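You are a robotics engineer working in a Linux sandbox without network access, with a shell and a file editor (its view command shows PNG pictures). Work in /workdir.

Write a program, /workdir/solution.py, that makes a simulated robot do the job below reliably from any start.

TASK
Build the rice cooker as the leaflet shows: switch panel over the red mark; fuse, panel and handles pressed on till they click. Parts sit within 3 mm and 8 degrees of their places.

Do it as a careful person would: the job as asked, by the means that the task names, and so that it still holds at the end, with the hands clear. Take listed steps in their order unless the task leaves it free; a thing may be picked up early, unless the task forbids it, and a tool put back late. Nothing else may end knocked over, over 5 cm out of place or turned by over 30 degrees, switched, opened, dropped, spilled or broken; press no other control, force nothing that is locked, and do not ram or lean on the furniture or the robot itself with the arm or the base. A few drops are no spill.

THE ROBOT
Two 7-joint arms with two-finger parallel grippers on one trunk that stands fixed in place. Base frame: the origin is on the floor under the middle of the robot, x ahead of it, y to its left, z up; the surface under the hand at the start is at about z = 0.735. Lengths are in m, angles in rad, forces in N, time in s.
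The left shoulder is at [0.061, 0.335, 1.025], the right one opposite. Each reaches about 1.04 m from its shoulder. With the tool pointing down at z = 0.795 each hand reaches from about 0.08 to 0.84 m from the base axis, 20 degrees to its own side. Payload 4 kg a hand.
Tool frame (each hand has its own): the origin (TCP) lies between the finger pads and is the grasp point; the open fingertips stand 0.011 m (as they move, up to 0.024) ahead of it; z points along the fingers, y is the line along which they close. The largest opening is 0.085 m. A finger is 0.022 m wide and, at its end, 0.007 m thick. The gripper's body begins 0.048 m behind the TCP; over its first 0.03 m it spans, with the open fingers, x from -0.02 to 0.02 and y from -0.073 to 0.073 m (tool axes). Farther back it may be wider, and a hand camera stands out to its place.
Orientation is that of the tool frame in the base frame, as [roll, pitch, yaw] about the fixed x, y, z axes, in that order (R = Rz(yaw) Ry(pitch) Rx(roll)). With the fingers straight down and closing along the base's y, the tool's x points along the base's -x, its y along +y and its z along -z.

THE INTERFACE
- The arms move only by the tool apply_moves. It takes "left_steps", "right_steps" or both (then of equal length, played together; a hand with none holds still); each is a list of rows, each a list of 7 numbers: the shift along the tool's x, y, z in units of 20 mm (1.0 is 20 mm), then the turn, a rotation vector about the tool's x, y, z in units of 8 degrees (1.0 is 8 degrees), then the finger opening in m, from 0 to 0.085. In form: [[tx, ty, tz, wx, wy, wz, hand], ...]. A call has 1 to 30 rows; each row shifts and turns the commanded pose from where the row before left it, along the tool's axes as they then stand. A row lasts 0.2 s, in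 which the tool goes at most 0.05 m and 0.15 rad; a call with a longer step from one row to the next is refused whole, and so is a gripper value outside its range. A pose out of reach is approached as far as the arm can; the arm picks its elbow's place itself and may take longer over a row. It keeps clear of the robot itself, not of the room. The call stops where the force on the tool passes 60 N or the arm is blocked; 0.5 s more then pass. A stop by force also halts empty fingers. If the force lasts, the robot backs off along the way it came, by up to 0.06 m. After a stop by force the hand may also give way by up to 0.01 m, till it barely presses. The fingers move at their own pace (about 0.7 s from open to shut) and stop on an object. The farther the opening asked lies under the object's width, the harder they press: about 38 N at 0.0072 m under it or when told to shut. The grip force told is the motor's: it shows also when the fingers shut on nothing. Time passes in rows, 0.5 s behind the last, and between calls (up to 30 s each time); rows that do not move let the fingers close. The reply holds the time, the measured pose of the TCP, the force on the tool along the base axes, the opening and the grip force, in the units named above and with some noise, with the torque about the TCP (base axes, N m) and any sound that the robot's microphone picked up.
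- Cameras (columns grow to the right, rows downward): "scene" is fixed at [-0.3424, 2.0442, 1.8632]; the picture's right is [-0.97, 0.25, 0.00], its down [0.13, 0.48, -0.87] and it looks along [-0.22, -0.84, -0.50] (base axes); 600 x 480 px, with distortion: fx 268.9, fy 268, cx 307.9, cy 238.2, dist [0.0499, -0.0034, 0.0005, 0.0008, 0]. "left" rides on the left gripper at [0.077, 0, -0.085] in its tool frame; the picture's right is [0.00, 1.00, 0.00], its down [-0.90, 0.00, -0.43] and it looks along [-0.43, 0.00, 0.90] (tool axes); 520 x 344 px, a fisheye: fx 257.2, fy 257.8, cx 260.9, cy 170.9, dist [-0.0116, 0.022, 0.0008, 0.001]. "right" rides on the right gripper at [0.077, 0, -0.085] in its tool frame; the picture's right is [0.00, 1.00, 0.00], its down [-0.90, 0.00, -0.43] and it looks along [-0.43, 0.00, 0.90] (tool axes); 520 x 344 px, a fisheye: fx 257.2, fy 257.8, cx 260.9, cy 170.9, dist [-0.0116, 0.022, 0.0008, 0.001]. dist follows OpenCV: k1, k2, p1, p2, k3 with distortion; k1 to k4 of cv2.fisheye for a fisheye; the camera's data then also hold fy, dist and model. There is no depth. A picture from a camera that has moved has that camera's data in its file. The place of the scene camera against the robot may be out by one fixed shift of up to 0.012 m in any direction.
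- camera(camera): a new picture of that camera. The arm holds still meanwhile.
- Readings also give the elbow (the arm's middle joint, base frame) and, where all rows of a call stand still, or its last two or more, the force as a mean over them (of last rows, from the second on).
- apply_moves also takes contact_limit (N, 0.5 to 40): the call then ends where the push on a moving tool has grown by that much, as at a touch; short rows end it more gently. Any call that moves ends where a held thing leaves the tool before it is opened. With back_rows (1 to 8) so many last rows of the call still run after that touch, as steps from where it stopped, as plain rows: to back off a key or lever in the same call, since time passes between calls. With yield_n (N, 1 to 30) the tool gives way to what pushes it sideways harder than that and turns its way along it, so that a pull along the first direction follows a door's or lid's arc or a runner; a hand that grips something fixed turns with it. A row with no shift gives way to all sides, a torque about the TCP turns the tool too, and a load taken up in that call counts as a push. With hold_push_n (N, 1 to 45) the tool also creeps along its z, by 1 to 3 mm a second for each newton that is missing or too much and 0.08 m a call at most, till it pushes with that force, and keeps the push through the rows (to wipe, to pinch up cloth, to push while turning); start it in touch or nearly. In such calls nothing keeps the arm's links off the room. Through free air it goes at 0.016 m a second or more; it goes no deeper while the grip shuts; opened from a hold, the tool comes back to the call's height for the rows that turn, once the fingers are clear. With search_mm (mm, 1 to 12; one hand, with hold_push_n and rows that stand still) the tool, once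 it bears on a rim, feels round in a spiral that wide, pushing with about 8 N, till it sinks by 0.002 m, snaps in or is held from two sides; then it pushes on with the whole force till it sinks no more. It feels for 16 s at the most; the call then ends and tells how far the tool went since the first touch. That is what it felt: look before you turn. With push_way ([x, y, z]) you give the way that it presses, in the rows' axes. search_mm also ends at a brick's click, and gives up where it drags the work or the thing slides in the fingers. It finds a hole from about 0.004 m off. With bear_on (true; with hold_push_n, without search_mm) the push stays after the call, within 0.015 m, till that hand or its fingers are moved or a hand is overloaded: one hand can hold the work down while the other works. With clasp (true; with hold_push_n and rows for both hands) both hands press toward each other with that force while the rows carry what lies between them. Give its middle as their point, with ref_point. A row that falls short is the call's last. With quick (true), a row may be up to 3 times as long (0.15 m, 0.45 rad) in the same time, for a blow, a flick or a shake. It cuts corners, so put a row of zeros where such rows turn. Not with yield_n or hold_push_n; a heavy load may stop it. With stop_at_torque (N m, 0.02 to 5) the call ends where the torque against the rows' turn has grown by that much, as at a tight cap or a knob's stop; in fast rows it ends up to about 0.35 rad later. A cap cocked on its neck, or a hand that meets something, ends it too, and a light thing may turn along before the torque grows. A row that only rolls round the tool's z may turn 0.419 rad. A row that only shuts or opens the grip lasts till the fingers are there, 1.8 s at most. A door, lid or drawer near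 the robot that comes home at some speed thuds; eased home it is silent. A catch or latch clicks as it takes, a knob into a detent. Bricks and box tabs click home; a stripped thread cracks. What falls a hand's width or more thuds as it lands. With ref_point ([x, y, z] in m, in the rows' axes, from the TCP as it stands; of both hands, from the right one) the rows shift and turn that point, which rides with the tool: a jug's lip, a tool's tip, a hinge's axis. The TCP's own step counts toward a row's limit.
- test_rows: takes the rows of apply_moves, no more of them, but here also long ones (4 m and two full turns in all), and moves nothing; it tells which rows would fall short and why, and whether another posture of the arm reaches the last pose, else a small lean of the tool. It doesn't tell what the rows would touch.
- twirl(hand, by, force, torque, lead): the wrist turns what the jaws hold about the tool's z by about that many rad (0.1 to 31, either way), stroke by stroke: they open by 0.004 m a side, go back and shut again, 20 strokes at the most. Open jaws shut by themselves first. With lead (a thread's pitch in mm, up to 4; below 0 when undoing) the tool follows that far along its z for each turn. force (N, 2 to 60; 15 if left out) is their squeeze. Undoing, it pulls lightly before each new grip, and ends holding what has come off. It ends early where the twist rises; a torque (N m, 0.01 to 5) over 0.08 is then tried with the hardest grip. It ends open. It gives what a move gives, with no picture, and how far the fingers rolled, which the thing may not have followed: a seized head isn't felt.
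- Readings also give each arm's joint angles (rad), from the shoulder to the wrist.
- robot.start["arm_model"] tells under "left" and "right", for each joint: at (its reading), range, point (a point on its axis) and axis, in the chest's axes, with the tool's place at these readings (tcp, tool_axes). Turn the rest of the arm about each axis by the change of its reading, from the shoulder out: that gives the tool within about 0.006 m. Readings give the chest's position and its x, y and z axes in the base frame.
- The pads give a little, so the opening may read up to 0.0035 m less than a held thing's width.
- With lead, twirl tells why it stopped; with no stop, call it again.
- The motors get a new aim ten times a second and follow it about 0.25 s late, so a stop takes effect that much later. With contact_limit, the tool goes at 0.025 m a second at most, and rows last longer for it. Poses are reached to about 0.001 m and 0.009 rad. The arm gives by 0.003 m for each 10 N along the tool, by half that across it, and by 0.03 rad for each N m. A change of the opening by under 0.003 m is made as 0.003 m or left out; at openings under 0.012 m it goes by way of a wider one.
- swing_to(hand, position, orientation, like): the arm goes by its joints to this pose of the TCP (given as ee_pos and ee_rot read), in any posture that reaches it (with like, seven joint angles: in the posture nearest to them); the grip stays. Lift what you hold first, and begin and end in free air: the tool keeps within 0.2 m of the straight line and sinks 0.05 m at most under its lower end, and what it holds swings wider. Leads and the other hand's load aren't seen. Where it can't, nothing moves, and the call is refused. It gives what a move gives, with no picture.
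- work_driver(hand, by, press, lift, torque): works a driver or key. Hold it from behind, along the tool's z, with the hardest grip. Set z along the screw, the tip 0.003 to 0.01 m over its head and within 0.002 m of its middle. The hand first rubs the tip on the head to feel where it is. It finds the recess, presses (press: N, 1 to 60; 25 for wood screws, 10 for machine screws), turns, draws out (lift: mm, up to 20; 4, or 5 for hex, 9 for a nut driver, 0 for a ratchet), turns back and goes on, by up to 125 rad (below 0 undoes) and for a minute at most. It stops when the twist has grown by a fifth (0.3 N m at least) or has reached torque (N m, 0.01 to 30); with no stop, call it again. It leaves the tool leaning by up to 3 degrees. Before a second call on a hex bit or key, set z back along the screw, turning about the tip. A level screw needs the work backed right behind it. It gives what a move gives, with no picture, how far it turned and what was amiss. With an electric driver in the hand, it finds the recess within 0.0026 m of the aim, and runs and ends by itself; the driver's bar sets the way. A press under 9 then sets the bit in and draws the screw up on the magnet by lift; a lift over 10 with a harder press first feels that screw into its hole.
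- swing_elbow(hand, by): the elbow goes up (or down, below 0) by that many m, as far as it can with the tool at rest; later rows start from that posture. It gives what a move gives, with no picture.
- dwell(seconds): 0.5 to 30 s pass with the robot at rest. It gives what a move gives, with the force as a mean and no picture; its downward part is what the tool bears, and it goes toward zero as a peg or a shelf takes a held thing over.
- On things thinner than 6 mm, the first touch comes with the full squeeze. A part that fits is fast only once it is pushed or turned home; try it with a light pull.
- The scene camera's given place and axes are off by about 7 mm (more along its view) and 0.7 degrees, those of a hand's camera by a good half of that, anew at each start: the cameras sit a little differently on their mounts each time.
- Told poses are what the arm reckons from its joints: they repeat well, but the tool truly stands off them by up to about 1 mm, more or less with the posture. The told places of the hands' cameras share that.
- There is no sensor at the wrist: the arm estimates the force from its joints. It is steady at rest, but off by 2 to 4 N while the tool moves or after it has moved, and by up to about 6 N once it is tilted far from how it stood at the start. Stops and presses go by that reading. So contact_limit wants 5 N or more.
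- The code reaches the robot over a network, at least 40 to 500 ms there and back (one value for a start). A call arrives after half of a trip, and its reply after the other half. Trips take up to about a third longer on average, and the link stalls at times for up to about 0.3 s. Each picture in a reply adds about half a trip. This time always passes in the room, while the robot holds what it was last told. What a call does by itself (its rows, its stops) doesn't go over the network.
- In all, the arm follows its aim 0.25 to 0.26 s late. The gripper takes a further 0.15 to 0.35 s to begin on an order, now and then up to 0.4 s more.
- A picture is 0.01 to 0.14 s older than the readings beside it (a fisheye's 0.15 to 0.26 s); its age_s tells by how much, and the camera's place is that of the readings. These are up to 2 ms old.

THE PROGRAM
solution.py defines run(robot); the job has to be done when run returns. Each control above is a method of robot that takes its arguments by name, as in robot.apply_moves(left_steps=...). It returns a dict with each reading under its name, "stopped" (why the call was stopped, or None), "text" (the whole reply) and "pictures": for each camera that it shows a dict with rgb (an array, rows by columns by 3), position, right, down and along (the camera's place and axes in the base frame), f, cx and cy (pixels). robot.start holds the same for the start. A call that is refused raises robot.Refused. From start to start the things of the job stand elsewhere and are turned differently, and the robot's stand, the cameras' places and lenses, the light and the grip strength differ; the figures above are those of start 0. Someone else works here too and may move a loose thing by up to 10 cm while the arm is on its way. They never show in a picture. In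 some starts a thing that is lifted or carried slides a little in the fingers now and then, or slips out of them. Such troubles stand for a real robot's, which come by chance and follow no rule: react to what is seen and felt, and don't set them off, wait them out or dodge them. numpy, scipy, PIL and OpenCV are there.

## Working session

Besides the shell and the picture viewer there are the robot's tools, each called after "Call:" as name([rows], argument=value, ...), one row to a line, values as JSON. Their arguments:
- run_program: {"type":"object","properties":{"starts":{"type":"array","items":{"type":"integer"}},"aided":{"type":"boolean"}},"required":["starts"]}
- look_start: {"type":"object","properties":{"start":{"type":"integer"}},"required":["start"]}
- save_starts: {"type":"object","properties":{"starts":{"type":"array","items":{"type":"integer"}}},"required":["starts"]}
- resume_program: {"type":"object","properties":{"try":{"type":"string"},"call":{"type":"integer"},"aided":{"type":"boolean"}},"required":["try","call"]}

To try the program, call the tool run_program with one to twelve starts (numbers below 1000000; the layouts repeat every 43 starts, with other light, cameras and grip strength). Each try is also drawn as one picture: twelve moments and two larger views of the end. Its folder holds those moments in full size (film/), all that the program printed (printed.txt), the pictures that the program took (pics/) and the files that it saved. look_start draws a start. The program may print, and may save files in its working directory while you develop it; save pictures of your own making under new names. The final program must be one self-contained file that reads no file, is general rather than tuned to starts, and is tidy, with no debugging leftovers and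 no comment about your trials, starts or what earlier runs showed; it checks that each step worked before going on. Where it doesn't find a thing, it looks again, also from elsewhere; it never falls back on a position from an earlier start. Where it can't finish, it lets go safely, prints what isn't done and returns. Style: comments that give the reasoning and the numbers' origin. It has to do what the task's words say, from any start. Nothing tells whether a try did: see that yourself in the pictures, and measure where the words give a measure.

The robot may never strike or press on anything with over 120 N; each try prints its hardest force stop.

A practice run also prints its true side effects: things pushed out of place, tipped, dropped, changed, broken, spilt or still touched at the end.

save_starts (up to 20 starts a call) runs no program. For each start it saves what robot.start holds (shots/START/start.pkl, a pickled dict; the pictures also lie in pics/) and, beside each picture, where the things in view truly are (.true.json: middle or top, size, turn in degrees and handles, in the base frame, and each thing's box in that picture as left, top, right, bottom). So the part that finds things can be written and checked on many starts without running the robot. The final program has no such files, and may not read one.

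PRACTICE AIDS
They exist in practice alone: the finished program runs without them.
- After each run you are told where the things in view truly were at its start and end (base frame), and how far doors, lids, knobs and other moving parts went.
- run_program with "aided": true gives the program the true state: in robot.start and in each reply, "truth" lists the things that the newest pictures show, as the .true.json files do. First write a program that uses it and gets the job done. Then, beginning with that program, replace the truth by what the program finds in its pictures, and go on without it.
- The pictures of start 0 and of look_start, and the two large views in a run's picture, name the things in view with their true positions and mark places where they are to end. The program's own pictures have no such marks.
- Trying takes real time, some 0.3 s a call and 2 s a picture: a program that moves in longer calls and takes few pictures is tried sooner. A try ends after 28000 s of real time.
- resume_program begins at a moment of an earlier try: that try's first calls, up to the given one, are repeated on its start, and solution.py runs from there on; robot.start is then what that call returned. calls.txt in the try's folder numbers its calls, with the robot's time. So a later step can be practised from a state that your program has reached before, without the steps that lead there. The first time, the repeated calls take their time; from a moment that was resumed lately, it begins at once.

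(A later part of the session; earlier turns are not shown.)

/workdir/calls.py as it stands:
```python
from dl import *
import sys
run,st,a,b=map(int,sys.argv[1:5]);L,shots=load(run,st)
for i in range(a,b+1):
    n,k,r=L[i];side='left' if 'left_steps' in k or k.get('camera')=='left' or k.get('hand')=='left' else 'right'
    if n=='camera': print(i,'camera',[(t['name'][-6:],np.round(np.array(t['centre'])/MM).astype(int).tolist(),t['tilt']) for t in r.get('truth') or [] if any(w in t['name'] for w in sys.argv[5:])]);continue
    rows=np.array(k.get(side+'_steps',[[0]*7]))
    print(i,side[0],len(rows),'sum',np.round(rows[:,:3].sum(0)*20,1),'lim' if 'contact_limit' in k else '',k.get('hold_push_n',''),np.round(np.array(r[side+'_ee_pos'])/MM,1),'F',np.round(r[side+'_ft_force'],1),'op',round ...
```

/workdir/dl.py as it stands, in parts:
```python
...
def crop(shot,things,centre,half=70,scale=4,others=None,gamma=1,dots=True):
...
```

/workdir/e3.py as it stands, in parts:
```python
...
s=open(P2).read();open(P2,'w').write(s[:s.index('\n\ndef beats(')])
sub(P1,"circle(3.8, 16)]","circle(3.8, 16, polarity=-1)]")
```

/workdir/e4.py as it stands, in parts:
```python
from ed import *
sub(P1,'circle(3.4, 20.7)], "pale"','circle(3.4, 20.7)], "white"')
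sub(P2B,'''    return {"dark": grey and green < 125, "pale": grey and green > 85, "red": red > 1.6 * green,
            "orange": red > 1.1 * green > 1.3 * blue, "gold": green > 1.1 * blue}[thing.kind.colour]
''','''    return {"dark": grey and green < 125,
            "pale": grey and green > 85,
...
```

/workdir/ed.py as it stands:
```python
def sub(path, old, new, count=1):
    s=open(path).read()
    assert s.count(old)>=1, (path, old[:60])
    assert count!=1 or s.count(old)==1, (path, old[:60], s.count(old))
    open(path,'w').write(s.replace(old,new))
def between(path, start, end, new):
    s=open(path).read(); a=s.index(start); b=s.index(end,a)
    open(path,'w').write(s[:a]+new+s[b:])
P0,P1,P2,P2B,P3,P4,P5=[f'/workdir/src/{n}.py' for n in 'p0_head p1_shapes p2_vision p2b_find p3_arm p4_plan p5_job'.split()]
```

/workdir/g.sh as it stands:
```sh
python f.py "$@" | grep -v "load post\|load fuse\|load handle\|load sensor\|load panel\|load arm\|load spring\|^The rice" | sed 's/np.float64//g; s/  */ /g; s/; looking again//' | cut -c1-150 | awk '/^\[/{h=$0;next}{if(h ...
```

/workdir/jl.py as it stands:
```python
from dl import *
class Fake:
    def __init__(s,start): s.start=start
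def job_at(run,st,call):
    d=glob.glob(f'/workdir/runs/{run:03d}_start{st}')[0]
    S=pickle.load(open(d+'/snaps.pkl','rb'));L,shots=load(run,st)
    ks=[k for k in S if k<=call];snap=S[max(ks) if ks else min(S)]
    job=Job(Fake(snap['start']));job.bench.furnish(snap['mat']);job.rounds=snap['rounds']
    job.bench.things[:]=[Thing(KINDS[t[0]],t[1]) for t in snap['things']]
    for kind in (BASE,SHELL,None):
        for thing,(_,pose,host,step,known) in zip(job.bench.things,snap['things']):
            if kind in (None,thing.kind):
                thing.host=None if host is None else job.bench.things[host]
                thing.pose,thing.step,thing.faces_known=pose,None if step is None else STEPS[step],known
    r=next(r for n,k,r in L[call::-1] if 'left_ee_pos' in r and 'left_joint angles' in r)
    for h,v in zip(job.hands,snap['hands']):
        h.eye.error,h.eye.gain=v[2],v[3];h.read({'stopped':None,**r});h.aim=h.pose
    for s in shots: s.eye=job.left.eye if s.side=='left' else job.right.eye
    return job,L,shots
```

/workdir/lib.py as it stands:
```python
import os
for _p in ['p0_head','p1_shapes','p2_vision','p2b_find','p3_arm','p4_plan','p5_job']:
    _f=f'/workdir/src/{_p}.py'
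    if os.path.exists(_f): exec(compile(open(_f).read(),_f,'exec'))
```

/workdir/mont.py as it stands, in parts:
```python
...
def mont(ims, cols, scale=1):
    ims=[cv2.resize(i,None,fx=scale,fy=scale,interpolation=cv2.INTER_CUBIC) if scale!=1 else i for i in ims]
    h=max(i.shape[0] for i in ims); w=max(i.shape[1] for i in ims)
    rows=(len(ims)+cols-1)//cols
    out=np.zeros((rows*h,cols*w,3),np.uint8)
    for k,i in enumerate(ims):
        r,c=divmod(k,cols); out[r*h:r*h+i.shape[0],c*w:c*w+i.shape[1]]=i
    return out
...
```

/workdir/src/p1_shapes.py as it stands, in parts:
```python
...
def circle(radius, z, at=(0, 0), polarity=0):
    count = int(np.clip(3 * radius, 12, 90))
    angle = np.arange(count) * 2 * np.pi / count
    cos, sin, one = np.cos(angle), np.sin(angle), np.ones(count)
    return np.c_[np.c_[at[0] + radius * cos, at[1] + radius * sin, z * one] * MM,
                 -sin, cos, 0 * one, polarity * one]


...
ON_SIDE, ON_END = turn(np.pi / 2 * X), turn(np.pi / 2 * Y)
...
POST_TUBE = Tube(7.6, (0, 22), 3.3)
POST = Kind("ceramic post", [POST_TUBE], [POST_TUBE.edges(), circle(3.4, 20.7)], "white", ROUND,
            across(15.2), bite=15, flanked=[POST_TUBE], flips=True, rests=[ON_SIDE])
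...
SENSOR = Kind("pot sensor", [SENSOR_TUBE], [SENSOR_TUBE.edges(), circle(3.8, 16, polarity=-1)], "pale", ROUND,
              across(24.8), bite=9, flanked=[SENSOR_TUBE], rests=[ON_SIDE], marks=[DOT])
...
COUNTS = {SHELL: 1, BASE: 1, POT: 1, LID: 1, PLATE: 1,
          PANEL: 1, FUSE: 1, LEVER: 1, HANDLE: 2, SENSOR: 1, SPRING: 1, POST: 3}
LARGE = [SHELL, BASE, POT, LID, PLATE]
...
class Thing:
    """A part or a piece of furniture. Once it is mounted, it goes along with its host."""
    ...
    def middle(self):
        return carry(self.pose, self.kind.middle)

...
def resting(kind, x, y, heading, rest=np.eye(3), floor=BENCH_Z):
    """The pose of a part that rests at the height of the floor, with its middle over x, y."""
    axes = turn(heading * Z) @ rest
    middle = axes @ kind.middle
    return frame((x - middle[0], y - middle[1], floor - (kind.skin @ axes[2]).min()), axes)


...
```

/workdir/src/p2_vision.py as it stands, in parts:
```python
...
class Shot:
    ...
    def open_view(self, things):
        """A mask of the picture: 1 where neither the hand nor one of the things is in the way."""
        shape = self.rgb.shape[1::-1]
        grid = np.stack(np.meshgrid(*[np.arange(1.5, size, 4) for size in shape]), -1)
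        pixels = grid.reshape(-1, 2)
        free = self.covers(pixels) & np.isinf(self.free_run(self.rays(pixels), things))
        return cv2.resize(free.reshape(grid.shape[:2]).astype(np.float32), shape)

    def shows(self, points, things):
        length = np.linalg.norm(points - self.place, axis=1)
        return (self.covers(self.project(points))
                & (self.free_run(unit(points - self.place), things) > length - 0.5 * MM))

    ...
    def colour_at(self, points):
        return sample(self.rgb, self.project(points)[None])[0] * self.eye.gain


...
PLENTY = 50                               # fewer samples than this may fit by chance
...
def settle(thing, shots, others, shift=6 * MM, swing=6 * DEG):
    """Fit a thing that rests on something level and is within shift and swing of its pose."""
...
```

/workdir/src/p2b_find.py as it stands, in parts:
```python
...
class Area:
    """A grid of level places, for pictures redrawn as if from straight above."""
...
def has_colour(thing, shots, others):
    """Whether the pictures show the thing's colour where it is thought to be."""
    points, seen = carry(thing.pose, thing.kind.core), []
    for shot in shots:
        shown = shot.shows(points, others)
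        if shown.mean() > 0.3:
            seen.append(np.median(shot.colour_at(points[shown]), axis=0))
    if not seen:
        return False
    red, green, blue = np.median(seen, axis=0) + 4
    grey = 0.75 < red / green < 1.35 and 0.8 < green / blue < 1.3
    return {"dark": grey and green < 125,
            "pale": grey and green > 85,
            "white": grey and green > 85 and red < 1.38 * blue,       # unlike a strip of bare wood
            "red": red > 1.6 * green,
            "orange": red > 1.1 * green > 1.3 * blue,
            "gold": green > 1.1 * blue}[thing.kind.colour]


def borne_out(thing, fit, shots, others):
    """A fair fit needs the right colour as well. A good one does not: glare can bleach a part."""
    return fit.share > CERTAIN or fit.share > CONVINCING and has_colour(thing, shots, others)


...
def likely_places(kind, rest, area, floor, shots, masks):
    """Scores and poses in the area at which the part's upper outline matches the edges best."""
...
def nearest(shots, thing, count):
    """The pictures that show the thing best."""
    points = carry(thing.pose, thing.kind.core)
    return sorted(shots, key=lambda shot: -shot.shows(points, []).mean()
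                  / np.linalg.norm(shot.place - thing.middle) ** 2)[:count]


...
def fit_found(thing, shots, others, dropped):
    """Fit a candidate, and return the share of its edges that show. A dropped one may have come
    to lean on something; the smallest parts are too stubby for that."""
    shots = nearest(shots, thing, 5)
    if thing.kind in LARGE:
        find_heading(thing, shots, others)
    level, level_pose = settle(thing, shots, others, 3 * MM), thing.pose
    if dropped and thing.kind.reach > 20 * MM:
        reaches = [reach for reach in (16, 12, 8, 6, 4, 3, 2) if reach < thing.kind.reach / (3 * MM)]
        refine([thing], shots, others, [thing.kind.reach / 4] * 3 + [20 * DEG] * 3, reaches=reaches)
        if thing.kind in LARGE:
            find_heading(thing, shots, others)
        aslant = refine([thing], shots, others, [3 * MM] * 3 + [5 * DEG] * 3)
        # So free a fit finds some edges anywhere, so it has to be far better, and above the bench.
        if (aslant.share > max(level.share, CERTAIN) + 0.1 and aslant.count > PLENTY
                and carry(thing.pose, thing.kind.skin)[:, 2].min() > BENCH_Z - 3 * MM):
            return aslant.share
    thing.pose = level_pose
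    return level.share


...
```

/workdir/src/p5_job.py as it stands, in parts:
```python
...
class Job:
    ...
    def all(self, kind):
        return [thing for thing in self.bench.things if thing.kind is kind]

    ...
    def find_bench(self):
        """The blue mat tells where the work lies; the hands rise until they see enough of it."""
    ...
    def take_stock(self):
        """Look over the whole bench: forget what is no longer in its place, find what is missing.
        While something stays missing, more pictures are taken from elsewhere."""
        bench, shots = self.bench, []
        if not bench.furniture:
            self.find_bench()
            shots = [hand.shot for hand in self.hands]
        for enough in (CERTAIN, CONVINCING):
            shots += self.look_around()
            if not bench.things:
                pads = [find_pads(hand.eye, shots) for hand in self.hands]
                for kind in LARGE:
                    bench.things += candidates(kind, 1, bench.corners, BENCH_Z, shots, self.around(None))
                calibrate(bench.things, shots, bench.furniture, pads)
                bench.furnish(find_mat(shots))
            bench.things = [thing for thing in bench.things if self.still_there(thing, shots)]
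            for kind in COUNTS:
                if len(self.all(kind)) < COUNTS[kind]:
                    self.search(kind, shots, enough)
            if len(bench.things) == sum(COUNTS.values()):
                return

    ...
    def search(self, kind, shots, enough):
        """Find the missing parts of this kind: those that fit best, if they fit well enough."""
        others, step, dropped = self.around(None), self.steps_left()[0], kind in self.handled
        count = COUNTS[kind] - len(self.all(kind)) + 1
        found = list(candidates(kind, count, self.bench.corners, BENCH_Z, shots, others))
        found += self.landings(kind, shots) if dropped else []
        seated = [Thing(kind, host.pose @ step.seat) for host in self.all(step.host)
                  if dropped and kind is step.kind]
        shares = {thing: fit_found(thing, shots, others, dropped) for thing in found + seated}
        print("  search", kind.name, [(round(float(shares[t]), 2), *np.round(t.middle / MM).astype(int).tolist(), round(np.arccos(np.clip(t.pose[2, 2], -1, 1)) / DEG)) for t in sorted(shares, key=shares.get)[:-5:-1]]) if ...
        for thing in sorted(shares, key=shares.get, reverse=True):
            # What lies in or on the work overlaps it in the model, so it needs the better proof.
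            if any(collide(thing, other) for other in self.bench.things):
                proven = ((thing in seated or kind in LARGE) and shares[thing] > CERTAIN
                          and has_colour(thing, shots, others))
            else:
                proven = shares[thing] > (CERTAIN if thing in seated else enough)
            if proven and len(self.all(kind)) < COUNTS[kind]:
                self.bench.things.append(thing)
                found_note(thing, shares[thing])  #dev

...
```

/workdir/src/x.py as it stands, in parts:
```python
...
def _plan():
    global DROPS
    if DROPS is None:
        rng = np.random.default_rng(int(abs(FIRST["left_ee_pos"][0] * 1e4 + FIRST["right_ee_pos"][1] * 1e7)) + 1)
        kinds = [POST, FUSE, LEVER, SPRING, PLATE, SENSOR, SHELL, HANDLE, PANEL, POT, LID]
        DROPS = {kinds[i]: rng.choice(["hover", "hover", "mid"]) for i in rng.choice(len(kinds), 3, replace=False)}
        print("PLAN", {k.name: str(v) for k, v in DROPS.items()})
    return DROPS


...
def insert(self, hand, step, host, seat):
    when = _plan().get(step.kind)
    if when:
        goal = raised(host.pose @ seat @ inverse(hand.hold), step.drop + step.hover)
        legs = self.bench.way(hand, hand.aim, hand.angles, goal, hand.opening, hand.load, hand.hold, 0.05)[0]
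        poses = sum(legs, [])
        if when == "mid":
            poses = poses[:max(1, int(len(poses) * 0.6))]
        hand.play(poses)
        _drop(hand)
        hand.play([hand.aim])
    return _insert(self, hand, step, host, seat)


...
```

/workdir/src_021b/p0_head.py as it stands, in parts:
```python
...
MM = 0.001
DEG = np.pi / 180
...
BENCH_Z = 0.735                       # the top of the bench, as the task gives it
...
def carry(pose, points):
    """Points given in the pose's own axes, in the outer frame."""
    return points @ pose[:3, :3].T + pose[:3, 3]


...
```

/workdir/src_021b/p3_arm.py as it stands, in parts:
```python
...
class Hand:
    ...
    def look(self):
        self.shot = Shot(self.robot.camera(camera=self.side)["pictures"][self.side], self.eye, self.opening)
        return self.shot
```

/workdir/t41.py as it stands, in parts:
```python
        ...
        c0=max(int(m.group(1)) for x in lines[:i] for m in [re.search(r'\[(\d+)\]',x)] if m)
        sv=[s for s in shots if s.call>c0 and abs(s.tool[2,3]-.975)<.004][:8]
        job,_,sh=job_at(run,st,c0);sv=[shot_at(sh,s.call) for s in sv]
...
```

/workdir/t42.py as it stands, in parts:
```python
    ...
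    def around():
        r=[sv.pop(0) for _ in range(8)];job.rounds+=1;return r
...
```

Call:
run_program(starts=[45,47,50,53,60,61], aided=true)

```text
start 45: the program ran to its end; ended at 1570 s after 806 calls; force stops 0; side effects: none; picture: runs/023_start45/film.png
truly, at the start (base frame, m): rice cooker base middle [0.635, -0.089, 0.748], turned -86.0 degrees; ceramic post middle [0.405, 0.075, 0.746], turned 158.0 degrees; ceramic post middle [0.775, -0.043, 0.746], turned -128.0 degrees; switch arm middle [0.49, -0.24, 0.739], turned -1.0 degrees; sensor spring middle [0.683, -0.223, 0.741], turned 172.0 degrees; heating plate middle [0.471, 0.179, 0.745], turned -178.0 degrees; pot sensor middle [0.373, -0.185, 0.743], turned -18.0 degrees; rice cooker shell middle [0.675, 0.123, 0.785], turned -88.0 degrees; inner pot middle [0.715, -0.383, 0.78], turned -90.0 degrees; rice cooker lid middle [0.466, -0.403, 0.756], turned 152.0 degrees; thermal fuse middle [0.447, 0.047, 0.741], turned -175.0 degrees; switch panel middle [0.547, -0.223, 0.743], turned -95.0 degrees; side handle middle [0.751, -0.247, 0.744], turned -133.0 degrees; side handle middle [0.44, -0.153, 0.744], turned 139.0 degrees; steel thumb nut middle [0.48, 0.313, 0.741], turned -90.0 degrees; steel thumb nut middle [0.535, 0.313, 0.741], turned -90.0 degrees
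truly, at the end (base frame, m): rice cooker base middle [0.636, -0.088, 0.748], turned -87.0 degrees; heating plate middle [0.636, -0.088, 0.764], turned 154.0 degrees; pot sensor middle [0.636, -0.087, 0.771], turned 90.0 degrees; rice cooker shell middle [0.626, -0.088, 0.801], turned -87.0 degrees; inner pot middle [0.635, -0.087, 0.818], turned -87.0 degrees; rice cooker lid middle [0.636, -0.088, 0.877], turned 155.0 degrees; switch panel middle [0.544, -0.093, 0.787], turned -87.0 degrees; side handle middle [0.63, 0.007, 0.83], turned 93.0 degrees; motor end bell middle [0.525, 0.393, 0.754], turned 0.0 degrees; motor stator middle [0.525, 0.478, 0.753], turned 0.0 degrees; front fan guard middle [0.7, 0.371, 0.754], turned 0.0 degrees; motor rotor middle [0.755, 0.508, 0.8], turned -90.0 degrees; guard cap middle [0.755, 0.581, 0.742], turned -90.0 degrees
end 806 1569 left 0

start 47: the program ran to its end; ended at 1491 s after 912 calls; force stops 0; side effects: none; picture: runs/023_start47/film.png
truly, at the start (base frame, m): rice cooker base middle [0.659, -0.142, 0.748], turned -96.0 degrees; ceramic post middle [0.605, -0.006, 0.746], turned 8.0 degrees; ceramic post middle [0.523, -0.007, 0.746], turned -91.0 degrees; ceramic post middle [0.455, -0.049, 0.746], turned -43.0 degrees; switch arm middle [0.44, -0.19, 0.739], turned -30.0 degrees; sensor spring middle [0.792, -0.131, 0.741], turned 58.0 degrees; heating plate middle [0.508, 0.124, 0.745], turned -146.0 degrees; pot sensor middle [0.81, -0.295, 0.743], turned 108.0 degrees; rice cooker shell middle [0.751, 0.08, 0.785], turned -90.0 degrees; inner pot middle [0.738, -0.428, 0.78], turned -95.0 degrees; rice cooker lid middle [0.463, -0.388, 0.756], turned -140.0 degrees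; thermal fuse middle [0.799, -0.067, 0.741], turned -113.0 degrees; switch panel middle [0.517, -0.215, 0.743], turned 54.0 degrees; side handle middle [0.527, -0.118, 0.744], turned -25.0 degrees; side handle middle [0.732, -0.288, 0.744], turned 139.0 degrees; steel thumb nut middle [0.53, 0.263, 0.741], turned -90.0 degrees
truly, at the end (base frame, m): rice cooker base middle [0.66, -0.143, 0.748], turned -96.0 degrees; rice cooker shell middle [0.652, -0.142, 0.801], turned -95.0 degrees; inner pot middle [0.661, -0.142, 0.818], turned -102.0 degrees; rice cooker lid middle [0.661, -0.143, 0.877], turned -145.0 degrees; switch panel middle [0.57, -0.134, 0.787], turned -96.0 degrees; motor end bell middle [0.575, 0.343, 0.754], turned 0.0 degrees; motor stator middle [0.575, 0.428, 0.753], turned 0.0 degrees; steel thumb nut middle [0.585, 0.263, 0.741], turned -90.0 degrees; front fan guard middle [0.75, 0.321, 0.754], turned 0.0 degrees; motor rotor middle [0.805, 0.458, 0.8], turned -90.0 degrees; guard cap middle [0.805, 0.531, 0.742], turned -90.0 degrees
end 912 1491 left 0

start 50: the program ran to its end; ended at 1388 s after 757 calls; force stops 0; side effects: none; picture: runs/023_start50/film.png
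truly, at the start (base frame, m): rice cooker base middle [0.614, -0.105, 0.748], turned -90.0 degrees; ceramic post middle [0.4, 0.104, 0.746], turned -19.0 degrees; ceramic post middle [0.545, 0.109, 0.746], turned 28.0 degrees; ceramic post middle [0.72, 0.018, 0.746], turned -148.0 degrees; switch arm middle [0.485, -0.127, 0.739], turned -6.0 degrees; sensor spring middle [0.663, -0.218, 0.741], turned 94.0 degrees; heating plate middle [0.503, 0.208, 0.745], turned 171.0 degrees; pot sensor middle [0.518, -0.227, 0.743], turned -114.0 degrees; rice cooker shell middle [0.69, 0.159, 0.785], turned -90.0 degrees; inner pot middle [0.692, -0.365, 0.78], turned -102.0 degrees; rice cooker lid middle [0.343, -0.298, 0.756], turned -139.0 degrees; switch panel middle [0.768, -0.234, 0.743], turned -92.0 degrees; side handle middle [0.484, 0.048, 0.744], turned 127.0 degrees; side handle middle [0.416, -0.092, 0.744], turned 1.0 degrees; steel thumb nut middle [0.48, 0.313, 0.741], turned -90.0 degrees; steel thumb nut middle [0.535, 0.313, 0.741], turned -90.0 degrees
truly, at the end (base frame, m): rice cooker base middle [0.614, -0.105, 0.748], turned -90.0 degrees; rice cooker shell middle [0.606, -0.106, 0.801], turned -89.0 degrees; inner pot middle [0.615, -0.106, 0.818], turned -100.0 degrees; rice cooker lid middle [0.615, -0.105, 0.877], turned -94.0 degrees; switch panel middle [0.523, -0.107, 0.787], turned -89.0 degrees; side handle middle [0.613, -0.011, 0.83], turned 91.0 degrees; side handle middle [0.616, -0.2, 0.83], turned -89.0 degrees; motor end bell middle [0.525, 0.393, 0.754], turned 0.0 degrees; motor stator middle [0.525, 0.478, 0.753], turned 0.0 degrees; steel thumb nut middle [0.48, 0.313, 0.741], turned -90.0 degrees; front fan guard middle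 [0.7, 0.371, 0.754], turned 0.0 degrees; motor rotor middle [0.755, 0.508, 0.8], turned -90.0 degrees; guard cap middle [0.755, 0.581, 0.742], turned -90.0 degrees
end 757 1388 left 0

start 53: the program ran to its end; ended at 1321 s after 791 calls; force stops 0; side effects: none; picture: runs/023_start53/film.png
truly, at the start (base frame, m): rice cooker base middle [0.612, -0.104, 0.748], turned -93.0 degrees; ceramic post middle [0.745, -0.114, 0.746], turned 4.0 degrees; ceramic post middle [0.499, -0.056, 0.746], turned -108.0 degrees; ceramic post middle [0.413, 0.121, 0.746], turned -72.0 degrees; switch arm middle [0.379, -0.111, 0.739], turned 108.0 degrees; sensor spring middle [0.583, -0.222, 0.741], turned 7.0 degrees; heating plate middle [0.53, 0.161, 0.745], turned -90.0 degrees; pot sensor middle [0.699, -0.234, 0.743], turned -168.0 degrees; rice cooker shell middle [0.701, 0.13, 0.785], turned -90.0 degrees; inner pot middle [0.681, -0.389, 0.78], turned -89.0 degrees; rice cooker lid middle [0.373, -0.345, 0.756], turned 82.0 degrees; thermal fuse middle [0.761, -0.274, 0.741], turned 11.0 degrees; switch panel middle [0.481, -0.171, 0.743], turned -98.0 degrees; side handle middle [0.538, 0.034, 0.744], turned -8.0 degrees; side handle middle [0.507, -0.249, 0.744], turned 106.0 degrees; steel thumb nut middle [0.535, 0.313, 0.741], turned -90.0 degrees
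truly, at the end (base frame, m): rice cooker base middle [0.614, -0.104, 0.748], turned -93.0 degrees; heating plate middle [0.615, -0.104, 0.764], turned -93.0 degrees; rice cooker shell middle [0.606, -0.104, 0.801], turned -94.0 degrees; inner pot middle [0.616, -0.105, 0.818], turned -93.0 degrees; rice cooker lid middle [0.615, -0.104, 0.877], turned 79.0 degrees; switch panel middle [0.524, -0.098, 0.787], turned -94.0 degrees; side handle middle [0.609, -0.198, 0.83], turned 86.0 degrees; motor end bell middle [0.525, 0.393, 0.754], turned 0.0 degrees; motor stator middle [0.525, 0.478, 0.753], turned 0.0 degrees; steel thumb nut middle [0.535, 0.313, 0.741], turned -90.0 degrees; front fan guard middle [0.7, 0.371, 0.754], turned 0.0 degrees; motor rotor middle [0.755, 0.508, 0.8], turned -90.0 degrees; guard cap middle [0.755, 0.581, 0.742], turned -90.0 degrees
end 791 1320 left 0

start 60: the program ran to its end; ended at 1084 s after 711 calls; force stops 0; side effects: none; picture: runs/023_start60/film.png
truly, at the start (base frame, m): rice cooker base middle [0.666, -0.111, 0.748], turned -89.0 degrees; ceramic post middle [0.49, -0.132, 0.746], turned -75.0 degrees; ceramic post middle [0.651, -0.24, 0.746], turned 107.0 degrees; ceramic post middle [0.563, 0.143, 0.746], turned -20.0 degrees; switch arm middle [0.488, -0.205, 0.739], turned 100.0 degrees; sensor spring middle [0.542, -0.127, 0.741], turned 159.0 degrees; heating plate middle [0.405, 0.065, 0.745], turned 156.0 degrees; pot sensor middle [0.808, -0.206, 0.743], turned 136.0 degrees; rice cooker shell middle [0.751, 0.13, 0.785], turned -90.0 degrees; inner pot middle [0.753, -0.362, 0.78], turned -97.0 degrees; rice cooker lid middle [0.539, -0.362, 0.756], turned -171.0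 degrees; thermal fuse middle [0.525, -0.068, 0.741], turned 157.0 degrees; switch panel middle [0.806, -0.077, 0.743], turned -43.0 degrees; side handle middle [0.403, -0.185, 0.744], turned 87.0 degrees; side handle middle [0.596, -0.233, 0.744], turned -101.0 degrees; steel thumb nut middle [0.53, 0.313, 0.741], turned -90.0 degrees
truly, at the end (base frame, m): rice cooker base middle [0.667, -0.112, 0.748], turned -89.0 degrees; rice cooker shell middle [0.658, -0.112, 0.801], turned -89.0 degrees; inner pot middle [0.667, -0.113, 0.818], turned -97.0 degrees; rice cooker lid middle [0.667, -0.113, 0.877], turned -170.0 degrees; switch panel middle [0.576, -0.113, 0.787], turned -89.0 degrees; side handle middle [0.667, -0.018, 0.83], turned 91.0 degrees; side handle middle [0.669, -0.207, 0.83], turned -90.0 degrees; motor end bell middle [0.575, 0.393, 0.754], turned 0.0 degrees; motor stator middle [0.575, 0.478, 0.753], turned 0.0 degrees; steel thumb nut middle [0.585, 0.313, 0.741], turned -90.0 degrees; front fan guard middle [0.75, 0.371, 0.754], turned 0.0 degrees; motor rotor middle [0.805, 0.508, 0.8], turned -90.0 degrees; guard cap middle [0.805, 0.581, 0.742], turned -90.0 degrees
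end 711 1084 left 0

start 61: the program ran to its end; ended at 781 s after 464 calls; force stops 0; side effects: none; picture: runs/023_start61/film.png
truly, at the start (base frame, m): rice cooker base middle [0.605, -0.125, 0.748], turned -88.0 degrees; ceramic post middle [0.413, -0.096, 0.746], turned 7.0 degrees; ceramic post middle [0.717, -0.147, 0.746], turned 165.0 degrees; ceramic post middle [0.629, 0.016, 0.746], turned 65.0 degrees; switch arm middle [0.356, -0.239, 0.739], turned -116.0 degrees; sensor spring middle [0.415, 0.001, 0.741], turned -160.0 degrees; heating plate middle [0.314, 0.062, 0.745], turned -93.0 degrees; pot sensor middle [0.705, 0.012, 0.743], turned 78.0 degrees; rice cooker shell middle [0.685, 0.152, 0.785], turned -85.0 degrees; inner pot middle [0.715, -0.36, 0.78], turned -90.0 degrees; rice cooker lid middle [0.513, -0.373, 0.756], turned -99.0 degrees; thermal fuse middle [0.721, -0.035, 0.741], turned 78.0 degrees; switch panel middle [0.538, 0.015, 0.743], turned 82.0 degrees; side handle middle [0.481, -0.137, 0.744], turned 14.0 degrees; side handle middle [0.451, -0.195, 0.744], turned -100.0 degrees; steel thumb nut middle [0.535, 0.313, 0.741], turned -90.0 degrees
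truly, at the end (base frame, m): rice cooker base middle [0.605, -0.125, 0.748], turned -88.0 degrees; switch arm middle [0.578, -0.126, 0.747], turned -87.0 degrees; sensor spring middle [0.606, -0.124, 0.757], turned -152.0 degrees; heating plate middle [0.606, -0.125, 0.764], turned -87.0 degrees; pot sensor middle [0.657, 0.037, 0.748], turned -43.0 degrees; rice cooker shell middle [0.685, 0.152, 0.785], turned -85.0 degrees; inner pot middle [0.715, -0.36, 0.78], turned -90.0 degrees; rice cooker lid middle [0.513, -0.373, 0.756], turned -99.0 degrees; thermal fuse middle [0.63, -0.162, 0.751], turned 92.0 degrees; switch panel middle [0.538, 0.015, 0.743], turned 82.0 degrees; side handle middle [0.481, -0.137, 0.744], turned 14.0 degrees; side handle middle [0.451, -0.195, 0.744], turned -100.0 degrees; motor end bell middle [0.525, 0.393, 0.754], turned 0.0 degrees; motor stator middle [0.525, 0.478, 0.753], turned 0.0 degrees; steel thumb nut middle [0.48, 0.313, 0.741], turned -90.0 degrees; spacer sleeve middle [0.48, 0.543, 0.741], turned -90.0 degrees
end 464 780 left 7
```

```bash
cd /workdir && sh g.sh 23:61 | tail -40; grep -h "looking again" runs/023_*/dev.txt | sort | uniq -c
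```

```text
===== 023_start61
 search switch panel [(0.89, 537, 16, 743, 90), (0.28, 544, 1, 763, 0)]
 found switch panel 0.89 [537. 16. 743.] [0. 1. 0.]
[40] t=98 ceramic post SEAT right w15 [ 717. -147. 746.] h90 l0 -> [ 647. -123. 743.] h92 l0
PLAN {'pot sensor': 'mid', 'sensor spring': 'mid', 'side handle': 'hover'}
[227] t=375 sensor spring SEAT right w16 [415. 2. 741.] h180 l0 -> [ 606. -125. 751.] h-177 l0
DROP sensor spring mid [510. -62. 791.]
the sensor spring has slipped out of the fingers
 search sensor spring [(0.73, 511, -62, 741, 0), (0.48, 511, -63, 743, 90), (0.46, 514, -60, 751, 90), (0.44, 512, -61, 749, 0)]
 found sensor spring 0.73 [511. -62. 741.] [0. 0. 1.]
[317] t=513 pot sensor SEAT right w25 [705. 12. 743.] h-120 l14 -> [ 606. -125. 768.] h-117 l14
DROP pot sensor mid [656. -57. 799.]
the pot sensor has slipped out of the fingers
 search pot sensor [(0.6, 605, -125, 771, 0), (0.43, 657, 37, 743, 0), (0.39, 532, -128, 786, 90), (0.24, 677, -130, 786, 90)]
 search pot sensor [(0.52, 603, -124, 771, 0), (0.42, 655, 36, 743, 0), (0.38, 797, 119, 743, 0), (0.3, 535, -128, 786, 90)]
 found pot sensor 0.42 [655. 36. 743.] [0. 0. 1.]
the pot sensor is not where it was
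 still pot sensor [ 0.36 424. ]
 search pot sensor [(0.55, 605, -125, 771, 0), (0.43, 656, 36, 743, 0), (0.41, 533, -128, 786, 90), (0.41, 796, 115, 743, 0)]
 search pot sensor [(0.57, 605, -125, 771, 0), (0.44, 655, 36, 743, 0), (0.3, 796, 118, 743, 0), (0.28, 534, -128, 786, 90)]
 found pot sensor 0.44 [655. 36. 743.] [0. 0. 1.]
the pot sensor is not where it was
 still pot sensor [ 0.41 424. ]
 search pot sensor [(0.58, 604, -126, 771, 0), (0.41, 656, 35, 743, 0), (0.39, 531, -128, 786, 90), (0.22, 676, -126, 786, 90)]
 search pot sensor [(0.66, 606, -125, 771, 0), (0.43, 655, 36, 743, 0), (0.35, 798, 120, 743, 0), (0.28, 534, -128, 786, 90)]
 found pot sensor 0.66 [ 606. -125. 771.] [0. 0. 1.]
 [461] loose sensor 0.65/55 d[ 4.9 -0.4 0. ] r[0. 0. 0.] | t-e [ 46.4 162. -23. ] tilt 90
 faces True z agree 0.0 y agree 0.0
no grip brings the pot sensor to its seat
Not mounted: pot sensor, shell, side handle, side handle, switch panel, inner pot, lid
      1 no grip brings the pot sensor to its seat; looking again
      1 the ceramic post has slipped out of the fingers; looking again
      1 the fingers did not close on the ceramic post; looking again
      3 the heating plate has slipped out of the fingers; looking again
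      1 the lid has slipped out of the fingers; looking again
      3 the pot sensor has slipped out of the fingers; looking again
      3 the pot sensor is not where it was; looking again
      1 the sensor spring has slipped out of the fingers; looking again
      1 the sensor spring is not where it was; looking again
      2 the shell has slipped out of the fingers; looking again
      1 the side handle has slipped out of the fingers; looking again
      1 the side handle is not where it was; looking again
      1 the switch arm has slipped out of the fingers; looking again
      3 the switch panel has slipped out of the fingers; looking again
      1 the thermal fuse has slipped out of the fingers; looking again
```

```bash
cd /workdir && cat > t43.py <<'EOF'
from jl import *
job,L,shots=job_at(23,61,330)
job.bench.things[:]=[t for t in job.bench.things if t.kind is not SENSOR]
sv=[s for s in shots if s.call>322 and abs(s.tool[2,3]-.975)<.004][:16];o=job.around(None)
for n in (8,16):
  area=Area(*job.bench.corners,1.5*MM);masks=[s.open_view(o) for s in sv[:n]]
  P=sorted(likely_places(SENSOR,ON_SIDE,area,BENCH_Z,sv[:n],masks),key=lambda p:-p[0])
  print([(i,round(float(s),2),np.round(Thing(SENSOR,p).middle/MM),has_colour(Thing(SENSOR,p),sv[:n],o)) for i,(s,p) in enumerate(P) if np.linalg.norm(Thing(SENSOR,p).middle[:2]-(.657,.037))<.012],len(P))
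  t=Thing(SENSOR,resting(SENSOR,.657,.037,0,ON_SIDE));t0=time.time()
  print(settle(t,nearest(sv[:n],t,5),o,6*MM,90*DEG),t.middle,time.time()-t0)
ims=[crop(s,[t],t.middle,half=30,scale=4,others=o,gamma=.8) for s in nearest(sv,t,5)]
cv2.imwrite('v/a.png',mont(ims,5))
job,L,shots=job_at(21,45,60);t=Thing(POST,resting(POST,.656,.252,0,ON_END));p=carry(t.pose,POST.core)
print([np.median(x.colour_at(p[m]),axis=0).round() for x in shots[2:14] for m in [x.shows(p,job.around(None))] if m.mean()>.3])
EOF
python t43.py
```

```text
[(7, 0.27, array([657.,  40., 747.]), np.True_)] 181
Fit(share=np.float64(0.7668269230769231), count=416) [0.6562 0.0374 0.7474] 0.34221935272216797
[(1, 0.32, array([657.,  40., 747.]), np.True_)] 214
Fit(share=np.float64(0.6980676328502415), count=414) [0.656  0.0374 0.7474] 0.38643908500671387
[]
```

View /workdir/v/a.png

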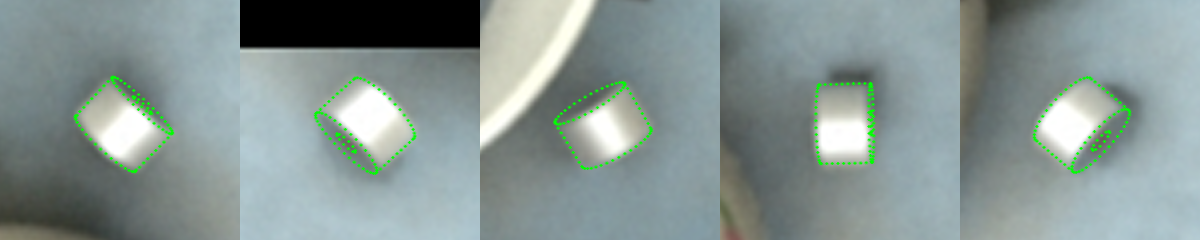

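```bash
cd /workdir && cat > t43.py <<'EOF'
from jl import *
for st,c in((45,(.656,.252)),(62,(.687,.250))):
  job,L,shots=job_at(21,st,60);t=Thing(POST,resting(POST,*c,0,ON_END));p=carry(t.pose,POST.core)
  print([np.median(x.colour_at(p[m]),axis=0).round() for x in shots if 25<x.call<75 for m in [x.shows(p,job.around(None))] if m.mean()>.3])
EOF
python t43.py
```

```text
[array([224., 211., 185.])]
[array([202., 188., 165.])]
```

```bash
cd /workdir && cat > e5.py <<'EOF'
from ed import *
sub(P1,'circle(3.4, 20.7)], "white"','circle(3.4, 20.7)], "pale"')
between(P2B,'    return {"dark"','\n\ndef borne_out','''    return {"dark": grey and green < 125, "pale": grey and green > 85, "red": red > 1.6 * green,
            "orange": red > 1.1 * green > 1.3 * blue, "gold": green > 1.1 * blue}[thing.kind.colour]
''')
sub(P2B,"level, level_pose = settle(thing, shots, others, 3 * MM), thing.pose","level, level_pose = settle(thing, shots, others, 5 * MM, 12 * DEG), thing.pose")
sub(P2B,"    return level.share\n","    return level.share * min(level.count / (2.5 * PLENTY), 1)     # one picture alone may deceive\n")
sub(P5,"count = COUNTS[kind] - len(self.all(kind)) + 1\n","count = COUNTS[kind] - len(self.all(kind)) + (1 if kind in LARGE else 7 if self.rounds > 1 else 2)\n")
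sub(P5,'''        bench, shots = self.bench, []
        if not bench.furniture:
            self.find_bench()
            shots = [hand.shot for hand in self.hands]
''','''        bench = self.bench
        if not bench.furniture:
            self.find_bench()
        shots = [hand.look() if self.rounds else hand.shot for hand in self.hands]
''')
EOF
python e5.py; sed -i 's/and abs(s.tool\[2,3\]-.975)<.004\]\[:8\]/and abs(s.tool[2,3]-.975)<.004][:8]/' t41.py; python t41.py 23:61 21:45 2>&1 | grep "search\|found\|  t " | cut -c1-170; grep -B7 -A3 "did not close\|not where it was" runs/023_start{45,47,50,53,60}/dev.txt | grep -v "check\|still" | cut -d/ -f2- | cut -c1-150
```

```text
  search sensor spring [(0.73, 511, -62, 741, 0), (0.47, 512, -64, 743, 90), (0.44, 512, -61, 749, 0), (0.44, 513, -60, 751, 90)]
  found sensor spring 0.73 [511. -62. 741.] [0. 0. 1.]
  t 4
  search pot sensor [(0.75, 656, 37, 747, 90), (0.6, 605, -125, 771, 0), (0.41, 656, 35, 743, 0), (0.39, 532, -128, 786, 90)]
  found pot sensor 0.75 [656.  37. 747.] [0. 1. 0.]
  t 4
  search ceramic post [(0.77, 677, -85, 754, 0), (0.77, 677, -85, 754, 0), (0.33, 489, 109, 762, 90), (0.29, 508, 115, 762, 90)]
  found ceramic post 0.77 [677. -85. 754.] [0. 0. 1.]
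  t 3
  search heating plate [(0.72, 635, -87, 764, 0), (0.72, 635, -87, 764, 0)]
  found heating plate 0.72 [635. -87. 764.] [0. 0. 1.]
  t 5
  search pot sensor [(0.72, 513, -171, 743, 0), (0.59, 633, -88, 771, 0), (0.48, 515, -169, 747, 90), (0.46, 633, -88, 782, 0)]
  found pot sensor 0.72 [ 513. -171.  743.] [0. 0. 1.]
  t 5
023_start45/dev.txt-  [201] host base 0.87/219 d[ 0.3 -0.2  0. ] r[ 0.   0.  -0.3] | t-e [-0.2  0.2  0. ] tilt 0
023_start45/dev.txt-  lower 1.3 True
023_start45/dev.txt-  [207] host base 0.90/442 d[0.1 0.1 0. ] r[0.  0.  0.2] | t-e [-0.3  0.1  0. ] tilt 0
023_start45/dev.txt-  [207] seat arm 0.91/80 d[-0.8 -0.1  0. ] r[ 0.   0.  -0.2] | t-e [-0.5 -0.2  0. ] tilt 0
023_start45/dev.txt-[208] t=429 sensor spring SEAT right w16 [ 682. -223.  741.] h-0 l0 -> [636. -88. 751.] h3 l0
023_start45/dev.txt-  [216] loose spring 0.00/50 d[-20. -20.   0.] r[0. 0. 0.] | t-e [59.7 81.7  0. ] tilt 0
023_start45/dev.txt:the sensor spring is not where it was; looking again
--
023_start45/dev.txt-[357] t=730 pot sensor down right w25 [ 468. -179.  743.] h90 l35 -> [356.   2. 747.] h120 l55
023_start45/dev.txt-  [364] loose sensor 0.66/73 d[-1.1 -1.5  0. ] r[0. 0. 0.] | t-e [0.  2.3 0. ] tilt 180
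023_start45/dev.txt-  [369] load sensor 0.47/73 d[ 0.  -0.4  0. ] r[ 0.  -0.   0.2] | t-e [-2.   0.2  1. ] tilt 180
023_start45/dev.txt-  [374] load sensor 0.47/73 d[-0.  -0.4  0. ] r[ 0.  -0.   0.1] | t-e [-1.   0.2  1.8] tilt 90
023_start45/dev.txt-  lower 2.7 True
023_start45/dev.txt-  [380] loose sensor 0.33/73 d[-3.8 -1.8  0. ] r[ 0.   0.  -2.3] | t-e [ 1.8 -0.2 -0.4] tilt 90
023_start45/dev.txt:the pot sensor is not where it was; looking again
--
023_start53/dev.txt-[21] t=46 ceramic post SEAT right w15 [ 745. -115.  746.] h30 l7 -> [ 655. -107.  743.] h27 l7
023_start53/dev.txt-  [29] loose post 0.92/63 d[-0.   0.5  0. ] r[0. 0. 0.] | t-e [0.3 0.5 0. ] tilt 0
023_start53/dev.txt:the fingers did not close on the ceramic post; looking again
--
023_start53/dev.txt-  search side handle [(0.78, 621, -202, 758, 90), (0.66, 609, -199, 751, 0), (0.56, 609, -198, 830, 0), (0.5, 595, -195, 751, 0)]
023_start53/dev.txt-  found side handle 0.78 [ 621. -202.  758.] [-1.  0.  0.]
023_start53/dev.txt:the side handle is not where it was; looking again
```

```bash
cd /workdir && python calls.py 23 53 27 38 post | cut -c1-200; grep -A16 "found side handle 0.78" runs/023_start53/dev.txt | cut -c1-150
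```

```text
27 r 2 sum [ 7.5 -0.  62. ]   [ 742.3 -115.3  812.3] F [ 1.5 -0.2 -0.7] op 27.5 0  
28 r 2 sum [0. 0. 0.]   [ 742.3 -115.6  812.4] F [ 1.5 -0.1 -0.5] op 27.5 0  
29 camera [('c post', [745, -114, 746], 0), ('c post', [499, -56, 746], 0), ('c post', [413, 121, 746], 0)]
30 r 4 sum [ 1.5  0.1 14.8]   [ 743.  -115.6  797.5] F [ 0.2  0.  -1.1] op 27.5 0  
31 r 10 sum [ 3.7 -0.  29.7] lim  [ 742.4 -115.6  766.7] F [ 0.2 -0.3  0.1] op 27.5 0  
32 r 2 sum [0. 0. 0.]   [ 742.5 -115.6  767.1] F [ 0.1 -0.4  0.2] op 7.1 0  
33 r 8 sum [ -5.5   0.1 -44.7]   [ 742.5 -115.7  812.1] F [ 1.1  0.9 -0.8] op 7.1 0  
34 r 2 sum [ -7.8   0.2 -62.7]   [ 742.4 -115.6  875. ] F [ 0.5 -0.4 -0.5] op 85.3 0  
35 r 15 sum [ 115.3  256.9 -121.1]   [ 419.2 -209.9  975.2] F [ 0.5  0.1 -0.2] op 85.3 0  
36 camera [('c post', [762, -44, 746], 0), ('c post', [499, -56, 746], 0), ('c post', [413, 121, 746], 0)]
37 r 5 sum [200.3  39.    0.2]   [ 579.8 -339.3  974.8] F [-0.9  1.1 -0.3] op 85.3 0  
38 camera [('c post', [762, -44, 746], 0), ('c post', [499, -56, 746], 0), ('c post', [413, 121, 746], 0)]
  found side handle 0.78 [ 621. -202.  758.] [-1.  0.  0.]
the side handle is not where it was; looking again
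   still inner pot [  0.75 671.  ]
   still lid [  0.74 552.  ]
   still switch panel [  0.95 419.  ]
  [523] still shell 0.77/1536 d[-0.4  0.6  0. ] r[0. 0. 0.] | t-e [-0.3  0.8  0. ] tilt 0
   still side handle [  0.95 446.  ]
   still side handle [  0.1 250. ]
  search side handle [(0.82, 610, -198, 830, 0), (0.46, 606, -172, 785, 90), (0.39, 623, -39, 785, 90), (0.37, 525, -101, 782, 0)]
  found side handle 0.82 [ 610. -198.  830.] [0. 0. 1.]
  check  (1)
  [531] loose handle 0.98/84 d[-1.   0.3  0. ] r[0.  0.  0.5] | t-e [ 0.9 -0.3  1.2] tilt 0
    mark [1. 0. 0.] [-0. -0. -1.] 12.3 0.03
    mark [0. 1. 0.] [-0. -0. -1.] 12.3 0.03
  faces True z agree 1.0 y agree 1.0
[531] t=903 side handle SEAT right w46 [ 609. -198.  830.] h87 l0 -> [ 610. -199.  821.] h87 l0
  check  (2)
```

```bash
cd /workdir && python - <<'EOF'
from ed import *
sub('x_drop.py','rng.choice(["hover", "hover", "mid"])','round(float(rng.uniform(0.35, 1.1)), 2)')
sub('x_drop.py','''        if when == "mid":
            poses = poses[:max(1, int(len(poses) * 0.6))]''','''        poses = poses[:max(1, int(len(poses) * when))]''')
EOF
cp x_drop.py src/x.py; sh b.sh x
```

```text
(no output)
```

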